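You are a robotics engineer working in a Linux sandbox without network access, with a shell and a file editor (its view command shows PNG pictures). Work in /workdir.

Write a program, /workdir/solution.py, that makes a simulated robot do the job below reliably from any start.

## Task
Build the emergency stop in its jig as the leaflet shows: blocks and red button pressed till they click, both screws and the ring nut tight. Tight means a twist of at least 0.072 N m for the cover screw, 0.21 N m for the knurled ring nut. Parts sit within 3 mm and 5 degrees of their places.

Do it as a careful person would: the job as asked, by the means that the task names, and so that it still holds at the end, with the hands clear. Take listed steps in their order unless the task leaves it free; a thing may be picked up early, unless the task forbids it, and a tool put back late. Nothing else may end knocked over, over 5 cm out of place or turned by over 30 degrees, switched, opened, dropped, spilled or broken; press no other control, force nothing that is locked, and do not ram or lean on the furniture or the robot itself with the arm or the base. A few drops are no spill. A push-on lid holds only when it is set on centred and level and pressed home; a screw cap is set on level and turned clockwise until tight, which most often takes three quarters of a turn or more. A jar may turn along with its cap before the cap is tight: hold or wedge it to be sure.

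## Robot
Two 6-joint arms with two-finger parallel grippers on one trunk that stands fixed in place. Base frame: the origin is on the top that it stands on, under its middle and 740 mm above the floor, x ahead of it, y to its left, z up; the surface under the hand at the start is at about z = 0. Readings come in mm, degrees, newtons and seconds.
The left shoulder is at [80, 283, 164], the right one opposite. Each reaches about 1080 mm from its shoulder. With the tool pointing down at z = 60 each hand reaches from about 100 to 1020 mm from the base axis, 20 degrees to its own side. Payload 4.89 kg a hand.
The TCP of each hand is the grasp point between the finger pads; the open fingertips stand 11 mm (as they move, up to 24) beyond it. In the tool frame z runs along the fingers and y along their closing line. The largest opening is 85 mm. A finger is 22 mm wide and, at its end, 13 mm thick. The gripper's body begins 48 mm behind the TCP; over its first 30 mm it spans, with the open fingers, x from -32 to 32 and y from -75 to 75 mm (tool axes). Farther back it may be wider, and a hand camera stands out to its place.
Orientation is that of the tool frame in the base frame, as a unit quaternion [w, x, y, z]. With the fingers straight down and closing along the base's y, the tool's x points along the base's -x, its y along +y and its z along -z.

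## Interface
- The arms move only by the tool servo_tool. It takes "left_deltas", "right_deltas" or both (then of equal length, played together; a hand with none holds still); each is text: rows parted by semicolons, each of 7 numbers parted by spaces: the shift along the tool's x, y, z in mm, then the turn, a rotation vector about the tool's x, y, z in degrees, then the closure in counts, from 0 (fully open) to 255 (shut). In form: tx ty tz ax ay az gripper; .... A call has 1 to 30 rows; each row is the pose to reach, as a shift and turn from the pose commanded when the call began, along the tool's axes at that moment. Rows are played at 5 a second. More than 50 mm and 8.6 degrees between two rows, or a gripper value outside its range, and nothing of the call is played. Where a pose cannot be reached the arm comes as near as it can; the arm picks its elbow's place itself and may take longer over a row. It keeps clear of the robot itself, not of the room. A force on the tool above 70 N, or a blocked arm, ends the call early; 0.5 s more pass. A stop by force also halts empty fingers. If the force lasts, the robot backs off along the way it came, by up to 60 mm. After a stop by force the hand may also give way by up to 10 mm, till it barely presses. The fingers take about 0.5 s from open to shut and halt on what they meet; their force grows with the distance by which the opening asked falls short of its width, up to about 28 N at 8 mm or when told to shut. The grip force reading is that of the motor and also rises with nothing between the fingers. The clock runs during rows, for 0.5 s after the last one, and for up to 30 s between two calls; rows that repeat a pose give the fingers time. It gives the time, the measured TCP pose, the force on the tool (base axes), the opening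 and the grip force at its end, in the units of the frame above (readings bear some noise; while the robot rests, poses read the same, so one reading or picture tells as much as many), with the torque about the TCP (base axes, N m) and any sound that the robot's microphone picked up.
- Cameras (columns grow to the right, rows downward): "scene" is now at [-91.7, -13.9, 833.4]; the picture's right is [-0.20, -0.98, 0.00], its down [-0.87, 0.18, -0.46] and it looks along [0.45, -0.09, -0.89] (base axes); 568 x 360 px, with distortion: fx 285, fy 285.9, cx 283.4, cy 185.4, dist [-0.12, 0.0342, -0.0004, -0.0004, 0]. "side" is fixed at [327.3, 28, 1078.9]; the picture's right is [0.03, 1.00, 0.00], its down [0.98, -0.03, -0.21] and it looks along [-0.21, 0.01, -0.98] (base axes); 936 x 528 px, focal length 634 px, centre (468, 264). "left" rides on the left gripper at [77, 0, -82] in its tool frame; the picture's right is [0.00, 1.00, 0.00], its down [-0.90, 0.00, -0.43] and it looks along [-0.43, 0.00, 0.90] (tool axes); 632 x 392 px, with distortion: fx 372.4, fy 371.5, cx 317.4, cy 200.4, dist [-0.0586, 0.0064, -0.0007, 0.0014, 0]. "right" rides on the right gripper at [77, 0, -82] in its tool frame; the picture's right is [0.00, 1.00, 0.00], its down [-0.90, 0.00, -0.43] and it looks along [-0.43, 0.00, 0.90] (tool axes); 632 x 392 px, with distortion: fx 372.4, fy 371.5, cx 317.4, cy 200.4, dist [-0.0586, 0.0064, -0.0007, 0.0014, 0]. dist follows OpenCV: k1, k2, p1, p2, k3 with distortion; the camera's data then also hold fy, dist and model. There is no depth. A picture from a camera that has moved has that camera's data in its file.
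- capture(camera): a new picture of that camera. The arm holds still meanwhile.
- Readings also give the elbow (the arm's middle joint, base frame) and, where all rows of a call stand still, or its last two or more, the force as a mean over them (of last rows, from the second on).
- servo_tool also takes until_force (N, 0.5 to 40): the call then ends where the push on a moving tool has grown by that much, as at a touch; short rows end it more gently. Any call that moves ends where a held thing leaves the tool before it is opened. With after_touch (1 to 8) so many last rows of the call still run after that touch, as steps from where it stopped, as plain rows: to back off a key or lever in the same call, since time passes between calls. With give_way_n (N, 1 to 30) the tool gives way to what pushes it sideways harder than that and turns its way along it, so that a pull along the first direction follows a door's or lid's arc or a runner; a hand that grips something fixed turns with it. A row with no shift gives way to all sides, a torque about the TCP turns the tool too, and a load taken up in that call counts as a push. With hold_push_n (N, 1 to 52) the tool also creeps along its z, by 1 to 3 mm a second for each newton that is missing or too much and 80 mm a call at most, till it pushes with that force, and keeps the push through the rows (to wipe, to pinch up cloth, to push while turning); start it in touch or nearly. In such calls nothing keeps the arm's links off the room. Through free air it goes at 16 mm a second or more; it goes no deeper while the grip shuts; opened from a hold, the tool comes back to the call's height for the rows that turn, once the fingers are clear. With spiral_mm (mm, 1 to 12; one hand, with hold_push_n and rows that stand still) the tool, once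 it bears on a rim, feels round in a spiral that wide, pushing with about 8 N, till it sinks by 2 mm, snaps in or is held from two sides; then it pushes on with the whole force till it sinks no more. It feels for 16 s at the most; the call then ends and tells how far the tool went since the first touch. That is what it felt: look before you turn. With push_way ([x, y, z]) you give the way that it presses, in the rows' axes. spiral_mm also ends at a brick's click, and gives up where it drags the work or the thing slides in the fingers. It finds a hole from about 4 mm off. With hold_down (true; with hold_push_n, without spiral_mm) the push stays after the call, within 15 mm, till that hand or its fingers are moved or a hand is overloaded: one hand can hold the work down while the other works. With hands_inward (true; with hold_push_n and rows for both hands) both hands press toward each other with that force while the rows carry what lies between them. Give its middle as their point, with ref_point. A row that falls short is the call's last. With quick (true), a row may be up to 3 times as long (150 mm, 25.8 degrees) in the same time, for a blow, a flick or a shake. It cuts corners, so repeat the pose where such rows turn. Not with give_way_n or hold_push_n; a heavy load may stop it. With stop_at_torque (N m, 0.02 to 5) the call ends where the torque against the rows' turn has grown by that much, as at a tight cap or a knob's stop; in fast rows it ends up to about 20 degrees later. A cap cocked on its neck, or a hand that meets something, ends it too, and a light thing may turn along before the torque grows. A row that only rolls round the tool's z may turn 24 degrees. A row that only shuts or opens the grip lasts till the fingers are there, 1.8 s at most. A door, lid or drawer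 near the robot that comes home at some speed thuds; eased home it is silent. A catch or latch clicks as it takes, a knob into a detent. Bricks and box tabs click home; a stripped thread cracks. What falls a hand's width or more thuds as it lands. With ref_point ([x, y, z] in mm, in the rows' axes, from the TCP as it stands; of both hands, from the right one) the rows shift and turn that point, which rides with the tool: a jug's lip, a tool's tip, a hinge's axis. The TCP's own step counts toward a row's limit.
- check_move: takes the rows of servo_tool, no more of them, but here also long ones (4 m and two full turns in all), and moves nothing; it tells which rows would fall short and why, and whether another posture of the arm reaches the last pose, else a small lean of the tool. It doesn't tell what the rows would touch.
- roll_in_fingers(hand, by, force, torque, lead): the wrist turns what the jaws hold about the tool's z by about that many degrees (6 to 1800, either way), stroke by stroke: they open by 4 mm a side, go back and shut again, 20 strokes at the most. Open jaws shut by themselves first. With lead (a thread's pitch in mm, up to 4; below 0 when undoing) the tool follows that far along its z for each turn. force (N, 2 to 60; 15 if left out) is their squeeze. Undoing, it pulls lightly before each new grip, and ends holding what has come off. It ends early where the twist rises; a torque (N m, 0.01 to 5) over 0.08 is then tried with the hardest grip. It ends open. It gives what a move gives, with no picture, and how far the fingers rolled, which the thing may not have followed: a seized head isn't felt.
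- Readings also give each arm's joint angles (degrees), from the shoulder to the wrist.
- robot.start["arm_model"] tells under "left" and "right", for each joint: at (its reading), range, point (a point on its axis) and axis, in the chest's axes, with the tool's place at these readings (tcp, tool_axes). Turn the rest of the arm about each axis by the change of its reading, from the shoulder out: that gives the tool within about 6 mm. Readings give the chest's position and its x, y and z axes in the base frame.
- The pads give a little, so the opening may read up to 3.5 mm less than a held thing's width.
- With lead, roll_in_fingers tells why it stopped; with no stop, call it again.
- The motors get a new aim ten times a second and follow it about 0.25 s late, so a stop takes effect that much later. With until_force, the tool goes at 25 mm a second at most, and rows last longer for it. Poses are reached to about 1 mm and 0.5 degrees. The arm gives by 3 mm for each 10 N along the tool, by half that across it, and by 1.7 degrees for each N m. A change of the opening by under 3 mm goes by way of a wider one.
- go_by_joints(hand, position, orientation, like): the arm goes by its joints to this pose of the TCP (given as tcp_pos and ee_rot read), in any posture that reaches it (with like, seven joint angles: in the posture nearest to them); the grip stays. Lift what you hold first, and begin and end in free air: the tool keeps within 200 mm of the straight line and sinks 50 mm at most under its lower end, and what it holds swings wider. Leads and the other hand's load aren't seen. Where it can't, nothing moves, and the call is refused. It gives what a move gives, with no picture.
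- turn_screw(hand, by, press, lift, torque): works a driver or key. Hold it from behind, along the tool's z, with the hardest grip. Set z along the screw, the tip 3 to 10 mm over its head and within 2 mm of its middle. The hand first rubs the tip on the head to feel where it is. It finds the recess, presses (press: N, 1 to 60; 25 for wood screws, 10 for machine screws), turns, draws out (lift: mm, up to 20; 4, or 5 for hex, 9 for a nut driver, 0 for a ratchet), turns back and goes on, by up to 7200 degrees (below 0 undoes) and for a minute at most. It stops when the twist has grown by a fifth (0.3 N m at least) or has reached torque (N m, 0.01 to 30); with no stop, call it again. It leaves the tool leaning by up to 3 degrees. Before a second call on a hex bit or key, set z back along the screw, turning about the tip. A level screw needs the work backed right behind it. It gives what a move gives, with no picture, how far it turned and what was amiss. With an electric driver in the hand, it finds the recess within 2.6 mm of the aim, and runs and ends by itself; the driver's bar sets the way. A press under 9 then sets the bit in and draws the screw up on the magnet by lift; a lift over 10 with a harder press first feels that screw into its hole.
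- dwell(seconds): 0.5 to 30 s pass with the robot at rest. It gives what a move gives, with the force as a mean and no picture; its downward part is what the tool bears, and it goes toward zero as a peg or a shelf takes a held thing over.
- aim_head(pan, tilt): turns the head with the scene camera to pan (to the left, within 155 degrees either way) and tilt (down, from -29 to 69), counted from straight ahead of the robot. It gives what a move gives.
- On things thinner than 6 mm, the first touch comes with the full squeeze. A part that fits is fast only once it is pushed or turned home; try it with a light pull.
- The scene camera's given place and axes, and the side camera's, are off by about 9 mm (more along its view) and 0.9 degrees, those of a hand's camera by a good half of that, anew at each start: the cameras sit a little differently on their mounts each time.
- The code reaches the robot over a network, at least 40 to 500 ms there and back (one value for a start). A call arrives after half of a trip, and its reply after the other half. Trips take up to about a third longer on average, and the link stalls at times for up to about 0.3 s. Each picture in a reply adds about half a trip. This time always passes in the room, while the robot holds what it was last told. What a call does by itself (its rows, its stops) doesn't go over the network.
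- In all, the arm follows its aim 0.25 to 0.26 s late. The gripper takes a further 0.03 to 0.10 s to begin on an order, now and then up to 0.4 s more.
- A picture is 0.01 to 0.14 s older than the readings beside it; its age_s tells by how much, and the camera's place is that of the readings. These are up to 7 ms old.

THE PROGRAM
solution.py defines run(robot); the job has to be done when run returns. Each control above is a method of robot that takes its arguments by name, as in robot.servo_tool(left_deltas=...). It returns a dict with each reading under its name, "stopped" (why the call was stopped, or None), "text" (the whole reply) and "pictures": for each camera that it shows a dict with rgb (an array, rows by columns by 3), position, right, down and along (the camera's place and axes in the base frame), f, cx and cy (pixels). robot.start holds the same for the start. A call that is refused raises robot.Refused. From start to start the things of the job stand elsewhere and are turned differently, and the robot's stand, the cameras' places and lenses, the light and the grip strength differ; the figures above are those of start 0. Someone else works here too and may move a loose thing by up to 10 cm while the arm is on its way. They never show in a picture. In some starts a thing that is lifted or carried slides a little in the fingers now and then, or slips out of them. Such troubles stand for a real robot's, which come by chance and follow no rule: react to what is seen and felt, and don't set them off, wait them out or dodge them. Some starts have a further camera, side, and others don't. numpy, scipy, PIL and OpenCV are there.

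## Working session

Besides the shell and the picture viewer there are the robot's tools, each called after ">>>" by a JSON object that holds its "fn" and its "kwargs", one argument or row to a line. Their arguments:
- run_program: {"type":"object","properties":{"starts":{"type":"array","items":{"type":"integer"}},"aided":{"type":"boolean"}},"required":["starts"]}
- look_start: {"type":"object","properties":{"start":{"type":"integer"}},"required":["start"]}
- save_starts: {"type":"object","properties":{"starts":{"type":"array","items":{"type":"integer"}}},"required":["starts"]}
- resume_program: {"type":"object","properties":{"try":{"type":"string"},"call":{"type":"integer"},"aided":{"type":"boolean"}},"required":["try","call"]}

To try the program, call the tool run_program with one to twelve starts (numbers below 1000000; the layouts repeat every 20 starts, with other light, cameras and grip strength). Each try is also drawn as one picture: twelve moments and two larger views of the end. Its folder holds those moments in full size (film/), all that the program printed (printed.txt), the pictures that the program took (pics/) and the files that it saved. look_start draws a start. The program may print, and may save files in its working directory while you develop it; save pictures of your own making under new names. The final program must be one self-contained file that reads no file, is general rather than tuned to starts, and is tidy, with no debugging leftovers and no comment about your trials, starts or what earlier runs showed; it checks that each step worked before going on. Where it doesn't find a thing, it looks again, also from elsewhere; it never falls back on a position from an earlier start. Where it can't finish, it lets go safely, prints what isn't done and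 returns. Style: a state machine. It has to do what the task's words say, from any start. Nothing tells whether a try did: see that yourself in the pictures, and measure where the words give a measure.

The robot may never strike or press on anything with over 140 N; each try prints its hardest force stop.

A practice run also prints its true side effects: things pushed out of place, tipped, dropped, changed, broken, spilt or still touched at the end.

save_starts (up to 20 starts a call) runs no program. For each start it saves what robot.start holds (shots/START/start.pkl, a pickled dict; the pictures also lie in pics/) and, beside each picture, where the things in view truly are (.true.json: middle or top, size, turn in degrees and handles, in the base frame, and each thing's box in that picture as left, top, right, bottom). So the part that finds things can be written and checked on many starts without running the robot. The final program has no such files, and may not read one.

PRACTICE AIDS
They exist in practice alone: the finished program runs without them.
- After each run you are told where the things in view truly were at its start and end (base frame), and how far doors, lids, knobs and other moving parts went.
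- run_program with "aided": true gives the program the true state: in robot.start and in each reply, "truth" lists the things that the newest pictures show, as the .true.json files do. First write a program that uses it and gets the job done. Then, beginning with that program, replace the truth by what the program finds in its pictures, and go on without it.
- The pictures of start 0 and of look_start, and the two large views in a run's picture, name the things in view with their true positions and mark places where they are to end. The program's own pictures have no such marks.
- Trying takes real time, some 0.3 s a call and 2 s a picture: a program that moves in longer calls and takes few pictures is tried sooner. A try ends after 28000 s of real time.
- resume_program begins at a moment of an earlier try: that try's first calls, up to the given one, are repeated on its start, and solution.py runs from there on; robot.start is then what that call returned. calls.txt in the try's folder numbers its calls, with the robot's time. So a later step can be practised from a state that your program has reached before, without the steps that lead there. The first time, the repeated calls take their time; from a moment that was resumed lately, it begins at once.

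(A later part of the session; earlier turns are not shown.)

>>> {"fn": "run_program", "kwargs": {
  "starts": [0,2,3,5,8,9,11,12,14,16,17,19],
  "aided": true
}}

```text
start 0: the program ran to its end; ended at 370 s after 146 calls; force stops 0; side effects: none; picture: runs/047_start0/film.png
truly, at the start (base frame, mm): switch cover middle [317.0, 147.0, 25.0], turned 95.0 degrees; legend ring middle [158.0, -165.0, 44.0], turned -90.0 degrees; contact block middle [142.0, 218.0, 21.0], turned 6.0 degrees; contact block middle [210.0, -35.0, 21.0], turned 177.0 degrees; terminal block middle [121.0, 266.0, 20.0], turned 94.0 degrees; knurled ring nut middle [147.0, -228.0, 36.0], turned 93.0 degrees; mushroom button middle [95.0, -245.0, 38.0], turned 90.0 degrees; leaflet middle [506.0, 51.0, 133.0], turned -87.0 degrees; cross screwdriver middle [295.0, -153.0, 15.0], turned -75.0 degrees
truly, at the end (base frame, mm): switch cover middle [131.0, 49.0, 55.0], turned -90.0 degrees; legend ring middle [131.0, 48.0, 66.0], turned -89.0 degrees; contact block middle [142.0, 218.0, 21.0], turned 6.0 degrees; contact block middle [210.0, -35.0, 21.0], turned 177.0 degrees; terminal block middle [121.0, 266.0, 20.0], turned 94.0 degrees; cover screw middle [90.0, -150.0, 27.0], turned 90.0 degrees; cover screw middle [90.0, -190.0, 27.0], turned 90.0 degrees; knurled ring nut middle [131.0, 49.0, 78.0], turned -57.0 degrees; mushroom button middle [131.0, 49.0, 85.0], turned 43.0 degrees; switch case middle [130.0, 48.0, 20.0], turned -90.0 degrees; cross screwdriver middle [295.0, -153.0, 15.0], turned -75.0 degrees; leaflet middle [506.0, 51.0, 133.0], turned -87.0 degrees
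Trouble with BUTTON: forced red button
The emergency stop is built.

start 2: the program ran to its end; ended at 647 s after 268 calls; force stops 0; side effects: none; picture: runs/047_start2/film.png
truly, at the start (base frame, mm): switch cover middle [32.0, -181.0, 25.0], turned 91.0 degrees; legend ring middle [142.0, 165.0, 44.0], turned 90.0 degrees; contact block middle [287.0, -156.0, 21.0], turned 77.0 degrees; contact block middle [-49.0, -133.0, 21.0], turned 75.0 degrees; terminal block middle [265.0, -93.0, 20.0], turned -158.0 degrees; cover screw middle [210.0, 150.0, 27.0], turned -90.0 degrees; cover screw middle [210.0, 190.0, 27.0], turned -90.0 degrees; knurled ring nut middle [141.0, 256.0, 36.0], turned -96.0 degrees; mushroom button middle [205.0, 245.0, 38.0], turned -90.0 degrees
truly, at the end (base frame, mm): switch cover middle [170.0, -51.0, 55.0], turned 90.0 degrees; legend ring middle [170.0, -51.0, 66.0], turned 91.0 degrees; contact block middle [287.0, -156.0, 21.0], turned 77.0 degrees; contact block middle [-49.0, -133.0, 21.0], turned 75.0 degrees; terminal block middle [265.0, -93.0, 20.0], turned -158.0 degrees; cover screw middle [211.0, 149.0, 27.0], turned -91.0 degrees; cover screw middle [210.0, 190.0, 27.0], turned -90.0 degrees; knurled ring nut middle [170.0, -51.0, 78.0], turned 108.0 degrees; mushroom button middle [174.0, -43.0, 102.0], turned -15.0 degrees; switch case middle [170.0, -49.0, 20.0], turned 90.0 degrees; cross screwdriver middle [57.0, 198.0, 15.0], turned 78.0 degrees; leaflet middle [-196.0, -12.0, 133.0], turned 90.0 degrees
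Trouble with COVER: forced cover
Trouble with NUT: forced ring nut
Trouble with NUT: the ring nut is upside down
Trouble with BUTTON: forced red button
The emergency stop is built.

start 3: the program ran to its end; ended at 753 s after 282 calls; force stops 0; side effects: sb head is still touched; picture: runs/047_start3/film.png
truly, at the start (base frame, mm): switch cover middle [179.0, 265.0, 25.0], turned -65.0 degrees; legend ring middle [158.0, -165.0, 44.0], turned -90.0 degrees; contact block middle [16.0, 130.0, 21.0], turned -22.0 degrees; contact block middle [265.0, 68.0, 21.0], turned 130.0 degrees; terminal block middle [82.0, 302.0, 20.0], turned -158.0 degrees; knurled ring nut middle [161.0, -239.0, 36.0], turned 93.0 degrees; mushroom button middle [95.0, -245.0, 38.0], turned 90.0 degrees; leaflet middle [519.0, 36.0, 133.0], turned -95.0 degrees
truly, at the end (base frame, mm): switch cover middle [130.0, 49.0, 55.0], turned -90.0 degrees; legend ring middle [129.0, 49.0, 66.0], turned -90.0 degrees; contact block middle [16.0, 130.0, 21.0], turned -22.0 degrees; contact block middle [265.0, 68.0, 21.0], turned 130.0 degrees; terminal block middle [82.0, 302.0, 20.0], turned -158.0 degrees; cover screw middle [90.0, -150.0, 27.0], turned 90.0 degrees; cover screw middle [90.0, -190.0, 27.0], turned 90.0 degrees; knurled ring nut middle [130.0, 49.0, 78.0], turned 28.0 degrees; mushroom button middle [53.0, -50.0, 24.0], turned 45.0 degrees; switch case middle [130.0, 48.0, 20.0], turned -90.0 degrees; cross screwdriver middle [256.0, -220.0, 15.0], turned -103.0 degrees
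Trouble with COVER: forced cover
Trouble with NUT: forced ring nut
Trouble with BUTTON: forced red button
Trouble with BUTTON: the red button has left the right hand
Trouble with BUTTON: no hand can bring the red button to its place
Trouble with BUTTON: no hand can bring the red button to its place
Trouble with BUTTON: no hand can bring the red button to its place
GAVE UP BUTTON
Not done: the red button, the last look at the switch.

start 5: the program ran to its end; ended at 996 s after 378 calls; force stops 0; side effects: sb head on the floor; picture: runs/047_start5/film.png
truly, at the start (base frame, mm): switch cover middle [262.0, -1.0, 25.0], turned -163.0 degrees; legend ring middle [158.0, -165.0, 44.0], turned -90.0 degrees; contact block middle [211.0, 183.0, 21.0], turned 140.0 degrees; contact block middle [237.0, 118.0, 21.0], turned -125.0 degrees; terminal block middle [136.0, 287.0, 20.0], turned 73.0 degrees; knurled ring nut middle [161.0, -240.0, 36.0], turned 100.0 degrees; mushroom button middle [95.0, -245.0, 38.0], turned 90.0 degrees; leaflet middle [509.0, 141.0, 133.0], turned -88.0 degrees; cross screwdriver middle [365.0, -138.0, 15.0], turned -85.0 degrees
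truly, at the end (base frame, mm): switch cover middle [130.0, 51.0, 55.0], turned 90.0 degrees; legend ring middle [130.0, 52.0, 66.0], turned -91.0 degrees; contact block middle [211.0, 183.0, 21.0], turned 140.0 degrees; contact block middle [237.0, 118.0, 21.0], turned -125.0 degrees; terminal block middle [136.0, 287.0, 20.0], turned 73.0 degrees; knurled ring nut middle [130.0, 51.0, 78.0], turned -79.0 degrees; mushroom button middle [-355.0, 4.0, -722.0], turned -153.0 degrees; switch case middle [130.0, 49.0, 20.0], turned -90.0 degrees
Trouble with RING: forced legend ring
Trouble with BUTTON: forced red button
Trouble with BUTTON: the red button is nowhere to be seen
Trouble with BUTTON: the red button is nowhere to be seen
Trouble with BUTTON: the red button is nowhere to be seen
GAVE UP BUTTON
Not done: the red button, the last look at the switch.

start 8: the program ran to its end; ended at 613 s after 209 calls; force stops 0; side effects: none; picture: runs/047_start8/film.png
truly, at the start (base frame, mm): switch cover middle [85.0, -219.0, 25.0], turned 134.0 degrees; legend ring middle [142.0, 165.0, 44.0], turned 90.0 degrees; contact block middle [192.0, -266.0, 21.0], turned -154.0 degrees; contact block middle [253.0, -245.0, 21.0], turned -23.0 degrees; terminal block middle [268.0, -116.0, 20.0], turned 136.0 degrees; knurled ring nut middle [152.0, 226.0, 36.0], turned -90.0 degrees; mushroom button middle [205.0, 245.0, 38.0], turned -90.0 degrees
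truly, at the end (base frame, mm): switch cover middle [171.0, -50.0, 55.0], turned 90.0 degrees; legend ring middle [171.0, -50.0, 66.0], turned -90.0 degrees; contact block middle [192.0, -266.0, 21.0], turned -154.0 degrees; contact block middle [253.0, -245.0, 21.0], turned -23.0 degrees; terminal block middle [268.0, -116.0, 20.0], turned 136.0 degrees; cover screw middle [209.0, 150.0, 27.0], turned -87.0 degrees; cover screw middle [210.0, 190.0, 27.0], turned -90.0 degrees; knurled ring nut middle [171.0, -50.0, 78.0], turned -110.0 degrees; mushroom button middle [171.0, -50.0, 85.0], turned -176.0 degrees; switch case middle [170.0, -49.0, 20.0], turned 90.0 degrees; leaflet middle [-177.0, -96.0, 133.0], turned 90.0 degrees; cross screwdriver middle [31.0, 228.0, 15.0], turned 77.0 degrees
Trouble with COVER: forced cover
Trouble with RING: forced legend ring
Trouble with NUT: forced ring nut
Trouble with BUTTON: forced red button
The emergency stop is built.

start 9: the program ran to its end; ended at 495 s after 187 calls; force stops 0; side effects: none; picture: runs/047_start9/film.png
truly, at the start (base frame, mm): switch cover middle [253.0, 82.0, 25.0], turned -176.0 degrees; legend ring middle [158.0, -165.0, 44.0], turned -90.0 degrees; contact block middle [170.0, -72.0, 21.0], turned 49.0 degrees; contact block middle [210.0, 144.0, 21.0], turned -85.0 degrees; terminal block middle [132.0, 257.0, 20.0], turned 60.0 degrees; knurled ring nut middle [148.0, -249.0, 36.0], turned 96.0 degrees; mushroom button middle [95.0, -245.0, 38.0], turned 90.0 degrees; leaflet middle [517.0, 28.0, 133.0], turned -77.0 degrees; cross screwdriver middle [290.0, -219.0, 15.0], turned -64.0 degrees
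truly, at the end (base frame, mm): switch cover middle [131.0, 50.0, 55.0], turned 90.0 degrees; legend ring middle [132.0, 49.0, 66.0], turned -90.0 degrees; contact block middle [170.0, -72.0, 21.0], turned 49.0 degrees; contact block middle [210.0, 144.0, 21.0], turned -85.0 degrees; terminal block middle [132.0, 257.0, 20.0], turned 60.0 degrees; knurled ring nut middle [131.0, 50.0, 78.0], turned -84.0 degrees; mushroom button middle [131.0, 50.0, 85.0], turned 95.0 degrees; switch case middle [130.0, 48.0, 20.0], turned -90.0 degrees; cross screwdriver middle [290.0, -219.0, 15.0], turned -64.0 degrees; leaflet middle [517.0, 28.0, 133.0], turned -77.0 degrees
Trouble with COVER: forced cover
Trouble with BUTTON: forced red button
The emergency stop is built.

start 11: the program ran to its end; ended at 1092 s after 346 calls; force stops 5, the hardest at 70 N; side effects: none; picture: runs/047_start11/film.png
truly, at the start (base frame, mm): switch cover middle [306.0, -444.0, 25.0], turned 21.0 degrees; legend ring middle [192.0, 115.0, 44.0], turned 90.0 degrees; contact block middle [83.0, -195.0, 21.0], turned -59.0 degrees; contact block middle [179.0, -215.0, 21.0], turned 24.0 degrees; terminal block middle [58.0, -111.0, 20.0], turned -163.0 degrees; knurled ring nut middle [196.0, 195.0, 36.0], turned -89.0 degrees; mushroom button middle [255.0, 195.0, 38.0], turned -90.0 degrees; switch case middle [220.0, -99.0, 20.0], turned 90.0 degrees
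truly, at the end (base frame, mm): switch cover middle [220.0, -100.0, 55.0], turned 90.0 degrees; legend ring middle [120.0, -120.0, 2.0], turned -90.0 degrees; contact block middle [83.0, -195.0, 21.0], turned -59.0 degrees; contact block middle [156.0, -224.0, 7.0], turned -161.0 degrees; terminal block middle [58.0, -111.0, 20.0], turned -163.0 degrees; cover screw middle [260.0, 100.0, 27.0], turned -90.0 degrees; cover screw middle [260.0, 140.0, 27.0], turned -90.0 degrees; knurled ring nut middle [196.0, 195.0, 36.0], turned -89.0 degrees; mushroom button middle [255.0, 195.0, 38.0], turned -90.0 degrees; switch case middle [220.0, -98.0, 20.0], turned 90.0 degrees; leaflet middle [-170.0, -179.0, 133.0], turned 89.0 degrees; cross screwdriver middle [99.0, 131.0, 15.0], turned 89.0 degrees
Trouble with COVER: forced cover
Trouble with RING: forced legend ring
Trouble with RING: the legend ring is upside down
Trouble with RING: no hand can bring the legend ring to its place
Trouble with RING: no hand can bring the legend ring to its place
GAVE UP RING
Not done: the legend ring, setting on the ring nut, tightening the ring nut, the red button, the last look at the switch.

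start 12: the program ran to its end; ended at 478 s after 178 calls; force stops 0; side effects: none; picture: runs/047_start12/film.png
truly, at the start (base frame, mm): switch cover middle [234.0, 420.0, 25.0], turned -156.0 degrees; legend ring middle [158.0, -165.0, 44.0], turned -90.0 degrees; contact block middle [227.0, 179.0, 21.0], turned -34.0 degrees; contact block middle [-6.0, 283.0, 21.0], turned 9.0 degrees; terminal block middle [93.0, 201.0, 20.0], turned -178.0 degrees; cover screw middle [90.0, -150.0, 27.0], turned 90.0 degrees; cover screw middle [90.0, -190.0, 27.0], turned 90.0 degrees; knurled ring nut middle [164.0, -254.0, 36.0], turned -58.0 degrees; mushroom button middle [95.0, -245.0, 38.0], turned 90.0 degrees; leaflet middle [477.0, 12.0, 133.0], turned -87.0 degrees; cross screwdriver middle [253.0, -75.0, 15.0], turned -101.0 degrees; switch case middle [130.0, 49.0, 20.0], turned -90.0 degrees
truly, at the end (base frame, mm): switch cover middle [130.0, 50.0, 55.0], turned -90.0 degrees; legend ring middle [129.0, 50.0, 66.0], turned -89.0 degrees; contact block middle [227.0, 179.0, 21.0], turned -34.0 degrees; contact block middle [-6.0, 283.0, 21.0], turned 9.0 degrees; terminal block middle [93.0, 201.0, 20.0], turned -178.0 degrees; cover screw middle [90.0, -150.0, 27.0], turned 90.0 degrees; cover screw middle [90.0, -190.0, 27.0], turned 90.0 degrees; knurled ring nut middle [130.0, 50.0, 78.0], turned -53.0 degrees; mushroom button middle [130.0, 50.0, 85.0], turned 88.0 degrees; switch case middle [130.0, 48.0, 20.0], turned -90.0 degrees; cross screwdriver middle [253.0, -75.0, 15.0], turned -101.0 degrees; leaflet middle [477.0, 12.0, 133.0], turned -87.0 degrees
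Trouble with COVER: forced cover
Trouble with NUT: forced ring nut
Trouble with BUTTON: forced red button
The emergency stop is built.

start 14: the program ran to its end; ended at 435 s after 164 calls; force stops 0; side effects: none; picture: runs/047_start14/film.png
truly, at the start (base frame, mm): switch cover middle [271.0, 350.0, 25.0], turned -1.0 degrees; legend ring middle [158.0, -65.0, 44.0], turned -90.0 degrees; contact block middle [280.0, 128.0, 21.0], turned -174.0 degrees; contact block middle [-4.0, 159.0, 21.0], turned 168.0 degrees; terminal block middle [24.0, 259.0, 20.0], turned -56.0 degrees; knurled ring nut middle [161.0, -132.0, 36.0], turned 89.0 degrees; mushroom button middle [95.0, -145.0, 38.0], turned 90.0 degrees; leaflet middle [449.0, 42.0, 133.0], turned -82.0 degrees; cross screwdriver middle [246.0, -111.0, 15.0], turned -81.0 degrees; switch case middle [130.0, 149.0, 20.0], turned -90.0 degrees
truly, at the end (base frame, mm): switch cover middle [131.0, 151.0, 55.0], turned -90.0 degrees; legend ring middle [131.0, 150.0, 66.0], turned 90.0 degrees; contact block middle [280.0, 128.0, 21.0], turned -174.0 degrees; contact block middle [-4.0, 159.0, 21.0], turned 168.0 degrees; terminal block middle [24.0, 259.0, 20.0], turned -56.0 degrees; knurled ring nut middle [131.0, 151.0, 78.0], turned 120.0 degrees; mushroom button middle [131.0, 151.0, 85.0], turned 110.0 degrees; switch case middle [130.0, 149.0, 20.0], turned -90.0 degrees; cross screwdriver middle [246.0, -111.0, 15.0], turned -81.0 degrees; leaflet middle [449.0, 42.0, 133.0], turned -82.0 degrees
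Trouble with COVER: forced cover
Trouble with RING: forced legend ring
Trouble with BUTTON: forced red button
The emergency stop is built.

start 16: the program ran to its end; ended at 447 s after 154 calls; force stops 0; side effects: none; picture: runs/047_start16/film.png
truly, at the start (base frame, mm): switch cover middle [90.0, -115.0, 25.0], turned 49.0 degrees; legend ring middle [192.0, 215.0, 44.0], turned 90.0 degrees; contact block middle [253.0, -402.0, 21.0], turned -58.0 degrees; contact block middle [317.0, -174.0, 21.0], turned 114.0 degrees; terminal block middle [218.0, 97.0, 20.0], turned 54.0 degrees; knurled ring nut middle [188.0, 280.0, 36.0], turned -126.0 degrees; mushroom button middle [255.0, 295.0, 38.0], turned -90.0 degrees
truly, at the end (base frame, mm): switch cover middle [221.0, 0.0, 55.0], turned 90.0 degrees; legend ring middle [221.0, 0.0, 66.0], turned 90.0 degrees; contact block middle [253.0, -402.0, 21.0], turned -58.0 degrees; contact block middle [317.0, -174.0, 21.0], turned 114.0 degrees; terminal block middle [221.0, 96.0, 20.0], turned 53.0 degrees; cover screw middle [260.0, 200.0, 27.0], turned -90.0 degrees; cover screw middle [260.0, 240.0, 27.0], turned -90.0 degrees; knurled ring nut middle [221.0, 0.0, 78.0], turned 24.0 degrees; mushroom button middle [221.0, 0.0, 85.0], turned -171.0 degrees; switch case middle [220.0, 1.0, 20.0], turned 90.0 degrees; cross screwdriver middle [81.0, 238.0, 15.0], turned 72.0 degrees; leaflet middle [-174.0, 49.0, 133.0], turned 86.0 degrees
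Trouble with COVER: forced cover
Trouble with BUTTON: forced red button
The emergency stop is built.

start 17: the program ran to its end; ended at 494 s after 175 calls; force stops 0; side effects: none; picture: runs/047_start17/film.png
truly, at the start (base frame, mm): switch cover middle [267.0, -263.0, 25.0], turned -63.0 degrees; legend ring middle [142.0, 165.0, 44.0], turned 90.0 degrees; contact block middle [315.0, -386.0, 21.0], turned 92.0 degrees; contact block middle [105.0, -292.0, 21.0], turned 167.0 degrees; terminal block middle [84.0, -178.0, 20.0], turned 117.0 degrees; knurled ring nut middle [146.0, 248.0, 36.0], turned 27.0 degrees; mushroom button middle [205.0, 245.0, 38.0], turned -90.0 degrees; switch case middle [170.0, -49.0, 20.0], turned 90.0 degrees
truly, at the end (base frame, mm): switch cover middle [171.0, -49.0, 55.0], turned -90.0 degrees; legend ring middle [171.0, -48.0, 66.0], turned -91.0 degrees; contact block middle [315.0, -386.0, 21.0], turned 92.0 degrees; contact block middle [105.0, -292.0, 21.0], turned 167.0 degrees; terminal block middle [84.0, -178.0, 20.0], turned 117.0 degrees; cover screw middle [210.0, 150.0, 27.0], turned -90.0 degrees; cover screw middle [210.0, 190.0, 27.0], turned -90.0 degrees; knurled ring nut middle [171.0, -49.0, 78.0], turned 129.0 degrees; mushroom button middle [171.0, -49.0, 85.0], turned -90.0 degrees; switch case middle [170.0, -48.0, 20.0], turned 90.0 degrees; cross screwdriver middle [23.0, 206.0, 15.0], turned 63.0 degrees; leaflet middle [-189.0, 82.0, 133.0], turned 94.0 degrees
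Trouble with COVER: forced cover
Trouble with RING: forced legend ring
Trouble with NUT: forced ring nut
The emergency stop is built.

start 19: the program ran to its end; ended at 911 s after 325 calls; force stops 0; side effects: none; picture: runs/047_start19/film.png
truly, at the start (base frame, mm): switch cover middle [161.0, 244.0, 25.0], turned -97.0 degrees; legend ring middle [158.0, -165.0, 44.0], turned -90.0 degrees; contact block middle [334.0, 222.0, 21.0], turned 28.0 degrees; contact block middle [234.0, 153.0, 21.0], turned -123.0 degrees; terminal block middle [270.0, 2.0, 20.0], turned -40.0 degrees; knurled ring nut middle [155.0, -238.0, 36.0], turned 91.0 degrees; mushroom button middle [95.0, -245.0, 38.0], turned 90.0 degrees; leaflet middle [512.0, 101.0, 133.0], turned -82.0 degrees; cross screwdriver middle [237.0, -174.0, 15.0], turned -99.0 degrees
truly, at the end (base frame, mm): 
Trouble with COVER: forced cover
Trouble with RING: forced legend ring
Trouble with RING: the legend ring is upside down
Trouble with RING: no hand can bring the legend ring to its place
Trouble with RING: no hand can bring the legend ring to its place
GAVE UP RING
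Not done: the legend ring, setting on the ring nut, tightening the ring nut, the red button, the last look at the switch.
```

```bash
cd /workdir; cat lg.sh; awk '/FORCED DROP red button/{f=1} f' runs/047_start2/log.txt | cut -c1-230 | tail -70
```

```text
#!/bin/bash
# lg.sh run_start FROM TO [width]: compact log
sed -n "/STEP $2 /,/STEP ${3:-ZZZ} /p" /workdir/runs/$1/log.txt | grep -v -E ' n1 .*g[0-9]+ *$| pic p| dwell ' | sed -e 's/the force on the tool changed by as much as was asked.*/F/; s/stopped in row/st/; s/  */ /g; s/until_force/uf/' -e "s/{'by.*}//; s/the twist at the wrist rose.*/TWIST/; s/fingers rolled/rolled/; s/ servo / /; s/'hold_push_n'/hp/; s/'stop_at_torque'/sat/" | cut -c1-${4:-220}
FORCED DROP red button [170.  -52.8 139.6]
PRINT Trouble with BUTTON: forced red button
STEP BUTTON call 220 t527 real 869
  #221 t529 servo r n4 [149.1 -67.7 190.2] y30 l0.2 F[ 0.3 -1.3  0. ] w85.3 g0  
  #222 pic p050 right
 spot red button (array([204.2, 106. ,  18. ]), 60, 180)
  #223 t533 servo r n7 [205.  105.1 141.2] y30 l0.2 F[ 0.1 -0.7 -0.1] w85.3 g0  
  #224 pic p051 right
  #225 t537 servo r n14 [205.1 108.7 141.8] y120 l0.3 F[ 0.2 -0.3 -0.7] w85.3 g0  
  #226 pic p052 right
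  #227 t542 servo r n21 [202.  106.1 142.6] y-44 l0.1 F[ 0.3  0.7 -0.3] w85.3 g0  
  #228 t544 servo r n4 [201.  106.2 142.9] y-60 l0.2 F[ 0.6 -0.9  0.6] w85.3 g0  
  #229 pic p053 right
 examine red button [199.8 108.1  14.3] y-80.8 t60  TRUE [200. 107.  14.] y-156.0 t57 err [-0.2  1.1  0.3]
 grip red button right y99 l28 w40 o49.0 c82 end [289.2  71.4 170. ] y-120 l44
  #230 t565 servo r n26 [193.6 142.4  99.4] y99 l28.3 F[ 0.6 -0.8  0.2] w49.0 g0  
  #231 pic p054 right
 confirm red button [202.4  92.5  14.3] y100.5 t60 TRUE [200. 107.  14.] y-156.0 t57 err [  2.4 -14.5   0.3]
 grip red button right y-79 l28 w40 o58.0 c52 end [289.2  71.4 170. ] y-120 l44
  #232 t573 servo r n27 [206.4  67.4  98.7] y-62 l22.1 F[-0.5  0.6 -0.1] w58.3 g0  
  #233 t575 servo r n5 [208.7  58.7  99.1] y-80 l28.2 F[-1.  -0.7  0.3] w58.3 g0  
  #234 pic p055 right
 confirm red button [202.4  92.5  14.3] y100.5 t60 TRUE [200. 107.  14.] y-156.0 t57 err [  2.4 -14.5   0.3]
  #235 t582 servo r n19 [202.7  94.6  32.6] y-80 l28.2 F[-0.8 -0.1 -0.1] w58.3 g0 {'until_force': 4} 
  #236 t583 servo r n1 [202.5  94.3  32.9] y-80 l28.2 F[ 0.1 -0.4  0.1] w58.3 g0  
  #237 t584 servo r n3 [202.   94.2  33.6] y-80 l28.2 F[ 0.1 -0.3  0.1] w39.4 g40  
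  #238 t586 servo r n5 [200.6  93.5  79.1] y-80 l28.1 F[-0.3 -1.  -0.3] w39.4 g40  
  #239 t590 servo r n11 [288.6  69.8 169.6] y-120 l43.8 F[ 0.2  0.3 -0.8] w39.4 g40  
  #240 pic p056 right
 held red button d[ 1.3  0.2 -3.8] rot[ -0.2 -18.2   0.1] a0.36 at[-26.2   0.1   6.8] tilt 62.3 TRUE [297.  85. 154.] y158.0 t73 err [ -7.3 -13.8   0.9]
  #241 t595 servo l n20 [338.6 154.2 205.5] y-31 l62.6 F[ 0.7 -0.8 -0.6] w57.8 g0  
  #242 t600 servo l n21 [300.6  90.9 168.9] y-31 l62.1 F[ 0.5 -0.9 -0.7] w57.8 g0 {'until_force': 4} 
  #243 t601 servo l n1 [301.1  91.  167.3] y-31 l62.1 F[-0.4 -0.1  0.7] w57.8 g0  
  #244 t602 servo l n3 [301.2  92.3 166.4] y-31 l62.2 F[3.7 4.5 0.1] w39.2 g40  
  #245 t604 servo r n3 [288.6  70.3 170. ] y-120 l43.9 F[ 0.6 -0.5 -0.4] w57.1 g0  
  #246 t605 servo r n4 [257.8  21.6 231.7] y-120 l44.0 F[ 0.3  0.2 -0.4] w57.1 g0  
  #247 t606 servo l n3 [300.8  90.7 166.9] y-31 l62.5 F[0.1 1.1 0.3] w39.2 g40  
  #248 t609 servo r n10 [ 359.8 -167.4  429.7] y-100 l0.1 F[-0.6 -0.3  0. ] w57.1 g0  
  #249 t616 servo l n29 [170.7 -49.7 139.8] y180 l0.2 F[0.4 0.6 0.1] w39.2 g40  
  #250 pic p057 left
 held red button d[-3.4  0.4  1.2] rot[ -1.6 -17.7  -0. ] a0.39 at[-8.9  0.8 44.4] tilt 17.9 TRUE [171. -54. 127.] y-17.0 t136 err [ -3.8   3.9 -14.4]
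 case [0.52, -0.88, 0.0] -0.12
  #251 t618 servo l n3 [165.5 -50.9 141.7] y180 l18.0 F[-0.6  0.5  0. ] w39.2 g40  
  #252 t619 servo l n4 [164.5 -52.  128.4] y179 l17.9 F[-0.2 -0.2  0.2] w39.2 g40 {'until_force': 3.0} 
  #253 t620 servo l n1 [164.8 -50.9 128.6] y179 l17.9 F[-0.6  0.4 -0.4] w39.2 g40  
  #254 t623 servo l n17 [165.5 -51.  117. ] y179 l17.9 F[-0.3 -0.4  0.8] w39.2 g39 {'until_force': 16} stopped in row 12 (left hand): the force on the tool changed by as much as was asked; the commanded pose now lies on the row's 
  #255 t626 servo l n14 [166.3 -49.3 113.8] y180 l18.0 F[-0.5  1.4  4. ] w36.8 g40 {'until_force': 32} stopped in row 12 (left hand): the force on the tool changed by as much as was asked; the commanded pose now lies on the row's 
 TAP red button True from [-0.1 -0.7 16.1] to [1.5 1.1 1.3] tool[ 1.4 -1.1  0.5]
  #256 t628 servo l n3 [166.3 -49.2 113.8] y180 l18.0 F[ 0.4 -0.8 -0.8] w48.4 g0  
  #257 t629 servo l n2 [150.4 -49.2 158.6] y180 l17.7 F[0.  0.3 0.6] w48.4 g0  
  #258 pic p058 left
 height -3.4 a0.36
  #259 t631 servo l n5 [152.  -54.2 150.3] y-180 l0.4 F[-0.9 -0.6 -0.6] w84.9 g0  
  #260 pic p059 left
 height -2.2 a0.24
  #261 t636 servo l n20 [160.2 -41.3 151.2] y-21 l0.2 F[-0.9 -0.1 -0.6] w84.9 g0  
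  #262 t640 servo l n16 [166.4 -33.4 151.8] y90 l0.3 F[ 0.5 -0.9 -1.2] w84.9 g0  
  #263 pic p060 left
 height 3.0 a0.41
  #264 t642 servo l n4 [165.8 -50.4 197.7] y90 l0.3 F[-0.3  0.   0.3] w84.9 g0  
  #265 pic p061 left
 height 3.6 a0.42
  #266 t646 servo l n14 [171.2 -46.1 198.2] y0 l0.1 F[-0.8 -0.4  0.3] w84.9 g0  
  #267 pic p062 left
 height -1.1 a0.46
  #268 t647 servo l n4 [170.2 -46.3 249.6] y0 l0.1 F[ 0.3 -0.3  0.4] w84.9 g0  
PRINT The emergency stop is built.
END call 268 t647 real 989
```

```bash
cd /workdir; awk '/FORCED DROP red button/{f=1} f' runs/047_start3/log.txt | cut -c1-200 | grep -v ' pic ' | head -120
```

```text
FORCED DROP red button [126.   21.6 134.7]
PRINT Trouble with BUTTON: forced red button
STEP BUTTON call 207 t490 real 754
  #208 t495 servo l n17 [127.5  18.1 112.2] y-90 l0.2 F[ 0.6  0.3 -0.2] w85.2 g0  
 spot red button (array([ 64.2, -38. ,  14.3]), -156, 60)
  #210 t499 servo l n8 [ 80.  -61.  141.7] y-60 l15.2 F[-0.2  0.   0. ] w85.2 g0  
  #212 t503 servo l n16 [ 99.2 -19.9 139.7] y-150 l15.0 F[-0.5  0.1  0.3] w85.2 g0  
  #214 t508 servo l n16 [ 82.3 -73.3 139.3] y120 l15.1 F[ 0.2  0.3 -0.2] w85.2 g0  
 examine red button [ 63.4 -39.   14.2] y116.3 t52  TRUE [ 64. -39.  14.] y94.0 t57 err [-0.6  0.   0.2]
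 grip red button None
 grip red button None
 grip red button None
 grip red button None
 grip red button None
 grip red button left y135 l20 w15.382769470124826 o35 c91 ROUGH end [287.4 -49.4  47.5] y-180 l20
  #216 t530 servo l n5 [ 94.5 -82.8 111.7] y135 l19.8 F[ 0.4 -0.6 -0.2] w34.9 g0  
 confirm red button [ 63.6 -39.1  14.2] y117.0 t52 TRUE [ 64. -39.  14.] y94.0 t57 err [-0.4 -0.1  0.2]
  #218 t537 servo l n19 [ 76.8 -65.3  41.3] y136 l20.1 F[-0.3  0.6 -0.8] w34.9 g0 {'until_force': 4} 
  #219 t539 servo l n3 [ 77.7 -66.4  41.4] y136 l19.8 F[ 2.4 -4.4 -0.5] w0.0 g27  
  #220 t541 servo l n3 [ 77.9 -66.7  41.4] y136 l19.7 F[-1.  -0.6 -0.7] w34.7 g0  
  #221 t542 servo l n3 [ 96.  -81.3 113. ] y136 l19.7 F[-0.1  0.3  0.5] w34.7 g0  
 grip red button right y135 l20 w15.432907641288503 o35 c100 ROUGH end [272.6 -66.2  47.4] y134 l20
  #222 t554 servo l n11 [125.8  36.4 431.3] y-180 l0.3 F[ 0.2 -1.   0.5] w34.7 g0  
  #223 t559 servo r n18 [ 94.7 -85.8 112.5] y135 l20.0 F[0.2 0.  0.3] w34.7 g0  
 confirm red button [ 63.6 -39.1  14.2] y117.0 t52 TRUE [ 63. -37.  19.] y103.0 t79 err [ 0.6 -2.1 -4.8]
  #225 t566 servo r n20 [ 76.8 -64.6  40.1] y135 l19.9 F[ 0.   0.1 -0.4] w34.7 g0 {'until_force': 4} 
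  #226 t567 servo r n1 [ 76.8 -64.7  40.2] y135 l19.9 F[0.6 0.3 0. ] w34.7 g0  
  #227 t568 servo r n1 [ 76.7 -64.6  41.1] y135 l19.9 F[-0.2 -0.2  0.1] w34.7 g0  
  #228 t570 servo r n3 [ 77.4 -65.8  41.1] y135 l19.7 F[ 3.3 -4.6  1. ] w10.1 g36  
  #229 t572 servo r n5 [ 76.5 -65.1  70.4] y135 l19.9 F[ 0.1 -0.5 -0.3] w0.0 g30  stopped in row 5 (right hand): the held thing left the tool; the commanded pose is now the measured one
PRINT Trouble with BUTTON: the red button has left the right hand
STEP BUTTON call 230 t574 real 870
  #231 t576 servo l n5 [111.7 133.5 430.1] y-172 l0.3 F[-0.3  0.  -0.8] w34.7 g0  
  #232 t578 servo r n7 [ 82.9 -66.  116.7] y120 l0.2 F[-0.4 -0.3 -0.1] w85.3 g0  
 spot red button (array([ 46. , -33.5,  14.3]), -67, 60)
  #234 t581 servo r n4 [ 74.9 -70.1 139.8] y120 l14.8 F[ 1.  -1.1  0.6] w85.3 g0  
  #236 t584 servo l n5 [  8.3 134.  430.5] y167 l0.2 F[ 0.  -0.2  0.9] w34.7 g0  
  #237 t588 servo r n16 [ 83.4  -5.3 140.2] y-150 l14.8 F[ 1.4 -0.1 -0.4] w85.3 g0  
  #239 t592 servo r n12 [ -85.9 -168.6  429.9] y-148 l0.3 F[-0.1 -0.5 -0.2] w85.3 g0  
  #240 t598 servo l n25 [ 61.8 -56.6 142.2] y-60 l14.9 F[0.6 0.2 0.1] w85.1 g0  
 examine red button [ 46.3 -33.4  14.3] y-68.6 t60 ROUGH TRUE [ 53. -50.  24.] y45.0 t114 err [-6.7 16.6 -9.7]
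 grip red button None
PRINT Trouble with BUTTON: no hand can bring the red button to its place
STEP BUTTON call 241 t598 real 922
  #242 t619 servo l n4 [ 94.4 -89.8 108.4] y-60 l14.9 F[-1.  -0.6 -0.4] w85.1 g0  
  #244 t625 servo l n19 [ 74.3 -68.1 111.4] y180 l0.1 F[-0.3  0.2  0.8] w85.1 g0  
  #246 t628 servo l n5 [108.5 -68.1 197.2] y180 l0.1 F[-0.3 -0.3 -0.5] w84.8 g0  
  #248 t631 servo r n5 [-159.9 -236.2  429.5] y-127 l0.3 F[ 0.7  0.2 -0.3] w85.3 g0  
  #249 t636 servo l n20 [ 88.3 -84.2 196. ] y-21 l0.4 F[ 0.4 -0.1 -0.5] w85.2 g0  
  #250 t640 servo l n16 [ 74.3 -96.4 195.7] y90 l0.1 F[ 0.8 -0.3 -0.7] w85.2 g0  
  #252 t646 servo l n20 [166.1  72.2 363.8] y-69 l0.2 F[-0.8 -0.3  0.2] w85.2 g0  
  #253 t650 servo l n16 [229.9 189.8 478.7] y-180 l0.2 F[0.1 0.2 0.3] w85.2 g0  
 spot red button (array([ 45.1, -44.3,  18. ]), -14, 180)
  #255 t655 servo r n14 [ 92.3 -36.  142.9] y-180 l14.8 F[ 0.1  0.2 -0.7] w85.3 g0  
  #257 t660 servo r n16 [ 51.4 -91.2 144.6] y90 l14.9 F[0.1 0.3 0.1] w85.3 g0  
  #259 t666 servo r n22 [  12.6 -132.9  217. ] y-70 l0.6 F[-0.8  0.1 -0.3] w85.3 g0  
  #260 t668 servo r n7 [ 37.4 -67.  153.8] y-90 l15.0 F[-0.8  0.1  0.1] w85.3 g0  
 examine red button [ 46.3 -34.2  14.3] y-66.3 t60 ROUGH TRUE [ 53. -50.  24.] y45.0 t114 err [-6.7 15.8 -9.7]
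 grip red button None
PRINT Trouble with BUTTON: no hand can bring the red button to its place
STEP BUTTON call 261 t668 real 989
  #262 t688 servo r n23 [ 52.  -90.9 159.5] y70 l0.2 F[-0.3  0.3  0.3] w85.3 g0  
  #263 t692 servo r n16 [ 82.5 -59.6 115.1] y180 l0.2 F[ 0.4 -0.4 -1.2] w85.3 g0  
  #265 t698 servo r n22 [ 74.9 -78.7 138.9] y15 l9.4 F[0.2 0.4 0.3] w85.3 g0  
  #266 t703 servo r n17 [ 69.  -90.5 112.7] y-90 l15.2 F[-0.5  0.2  0.4] w85.3 g0  
  #268 t709 servo r n21 [ 90.1 -63.9 157.6] y68 l7.0 F[-0.1 -0.2  0.4] w85.3 g0  
  #269 t714 servo r n21 [106.4 -39.5 199. ] y-150 l0.3 F[-0.3  0.3  0.8] w85.3 g0  
  #271 t719 servo r n14 [101.9 -94.5 199.3] y120 l0.1 F[-0.1 -0.2 -0.1] w85.3 g0  
  #273 t721 servo l n3 [229.7 189.6 480. ] y-180 l0.2 F[ 0.  -0.4 -0.3] w85.2 g0  
 spot red button (array([ 51.2, -50.5,  14.3]), 100, 60)
  #275 t724 servo r n4 [ 62.8 -57.  149.3] y120 l0.1 F[ 1.  -0.8  0. ] w85.3 g0  
  #277 t729 servo r n16 [ 88.5 -22.9 140.2] y-150 l15.0 F[-0.7  0.3  0.3] w85.3 g0  
  #279 t735 servo r n23 [ 77.8 -49.9 153.6] y45 l14.7 F[ 0.   0.5 -0.1] w85.3 g0  
  #280 t737 servo r n8 [ 74.3 -57.1 147.5] y0 l15.1 F[-0.3 -0.4  0.7] w85.3 g0  
 examine red button [ 47.2 -33.1  14.3] y-69.8 t60 ROUGH TRUE [ 53. -50.  24.] y45.0 t115 err [-5.8 16.9 -9.7]
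 grip red button None
PRINT Trouble with BUTTON: no hand can bring the red button to its place
PRINT GAVE UP BUTTON
  #282 t753 servo r n5 [ 73.8 -55.3 250.3] y0 l15.1 F[ 1.   0.3 -0.3] w85.3 g0  
PRINT Not done: the red button, the last look at the switch.
END call 282 t753 real 1063
```

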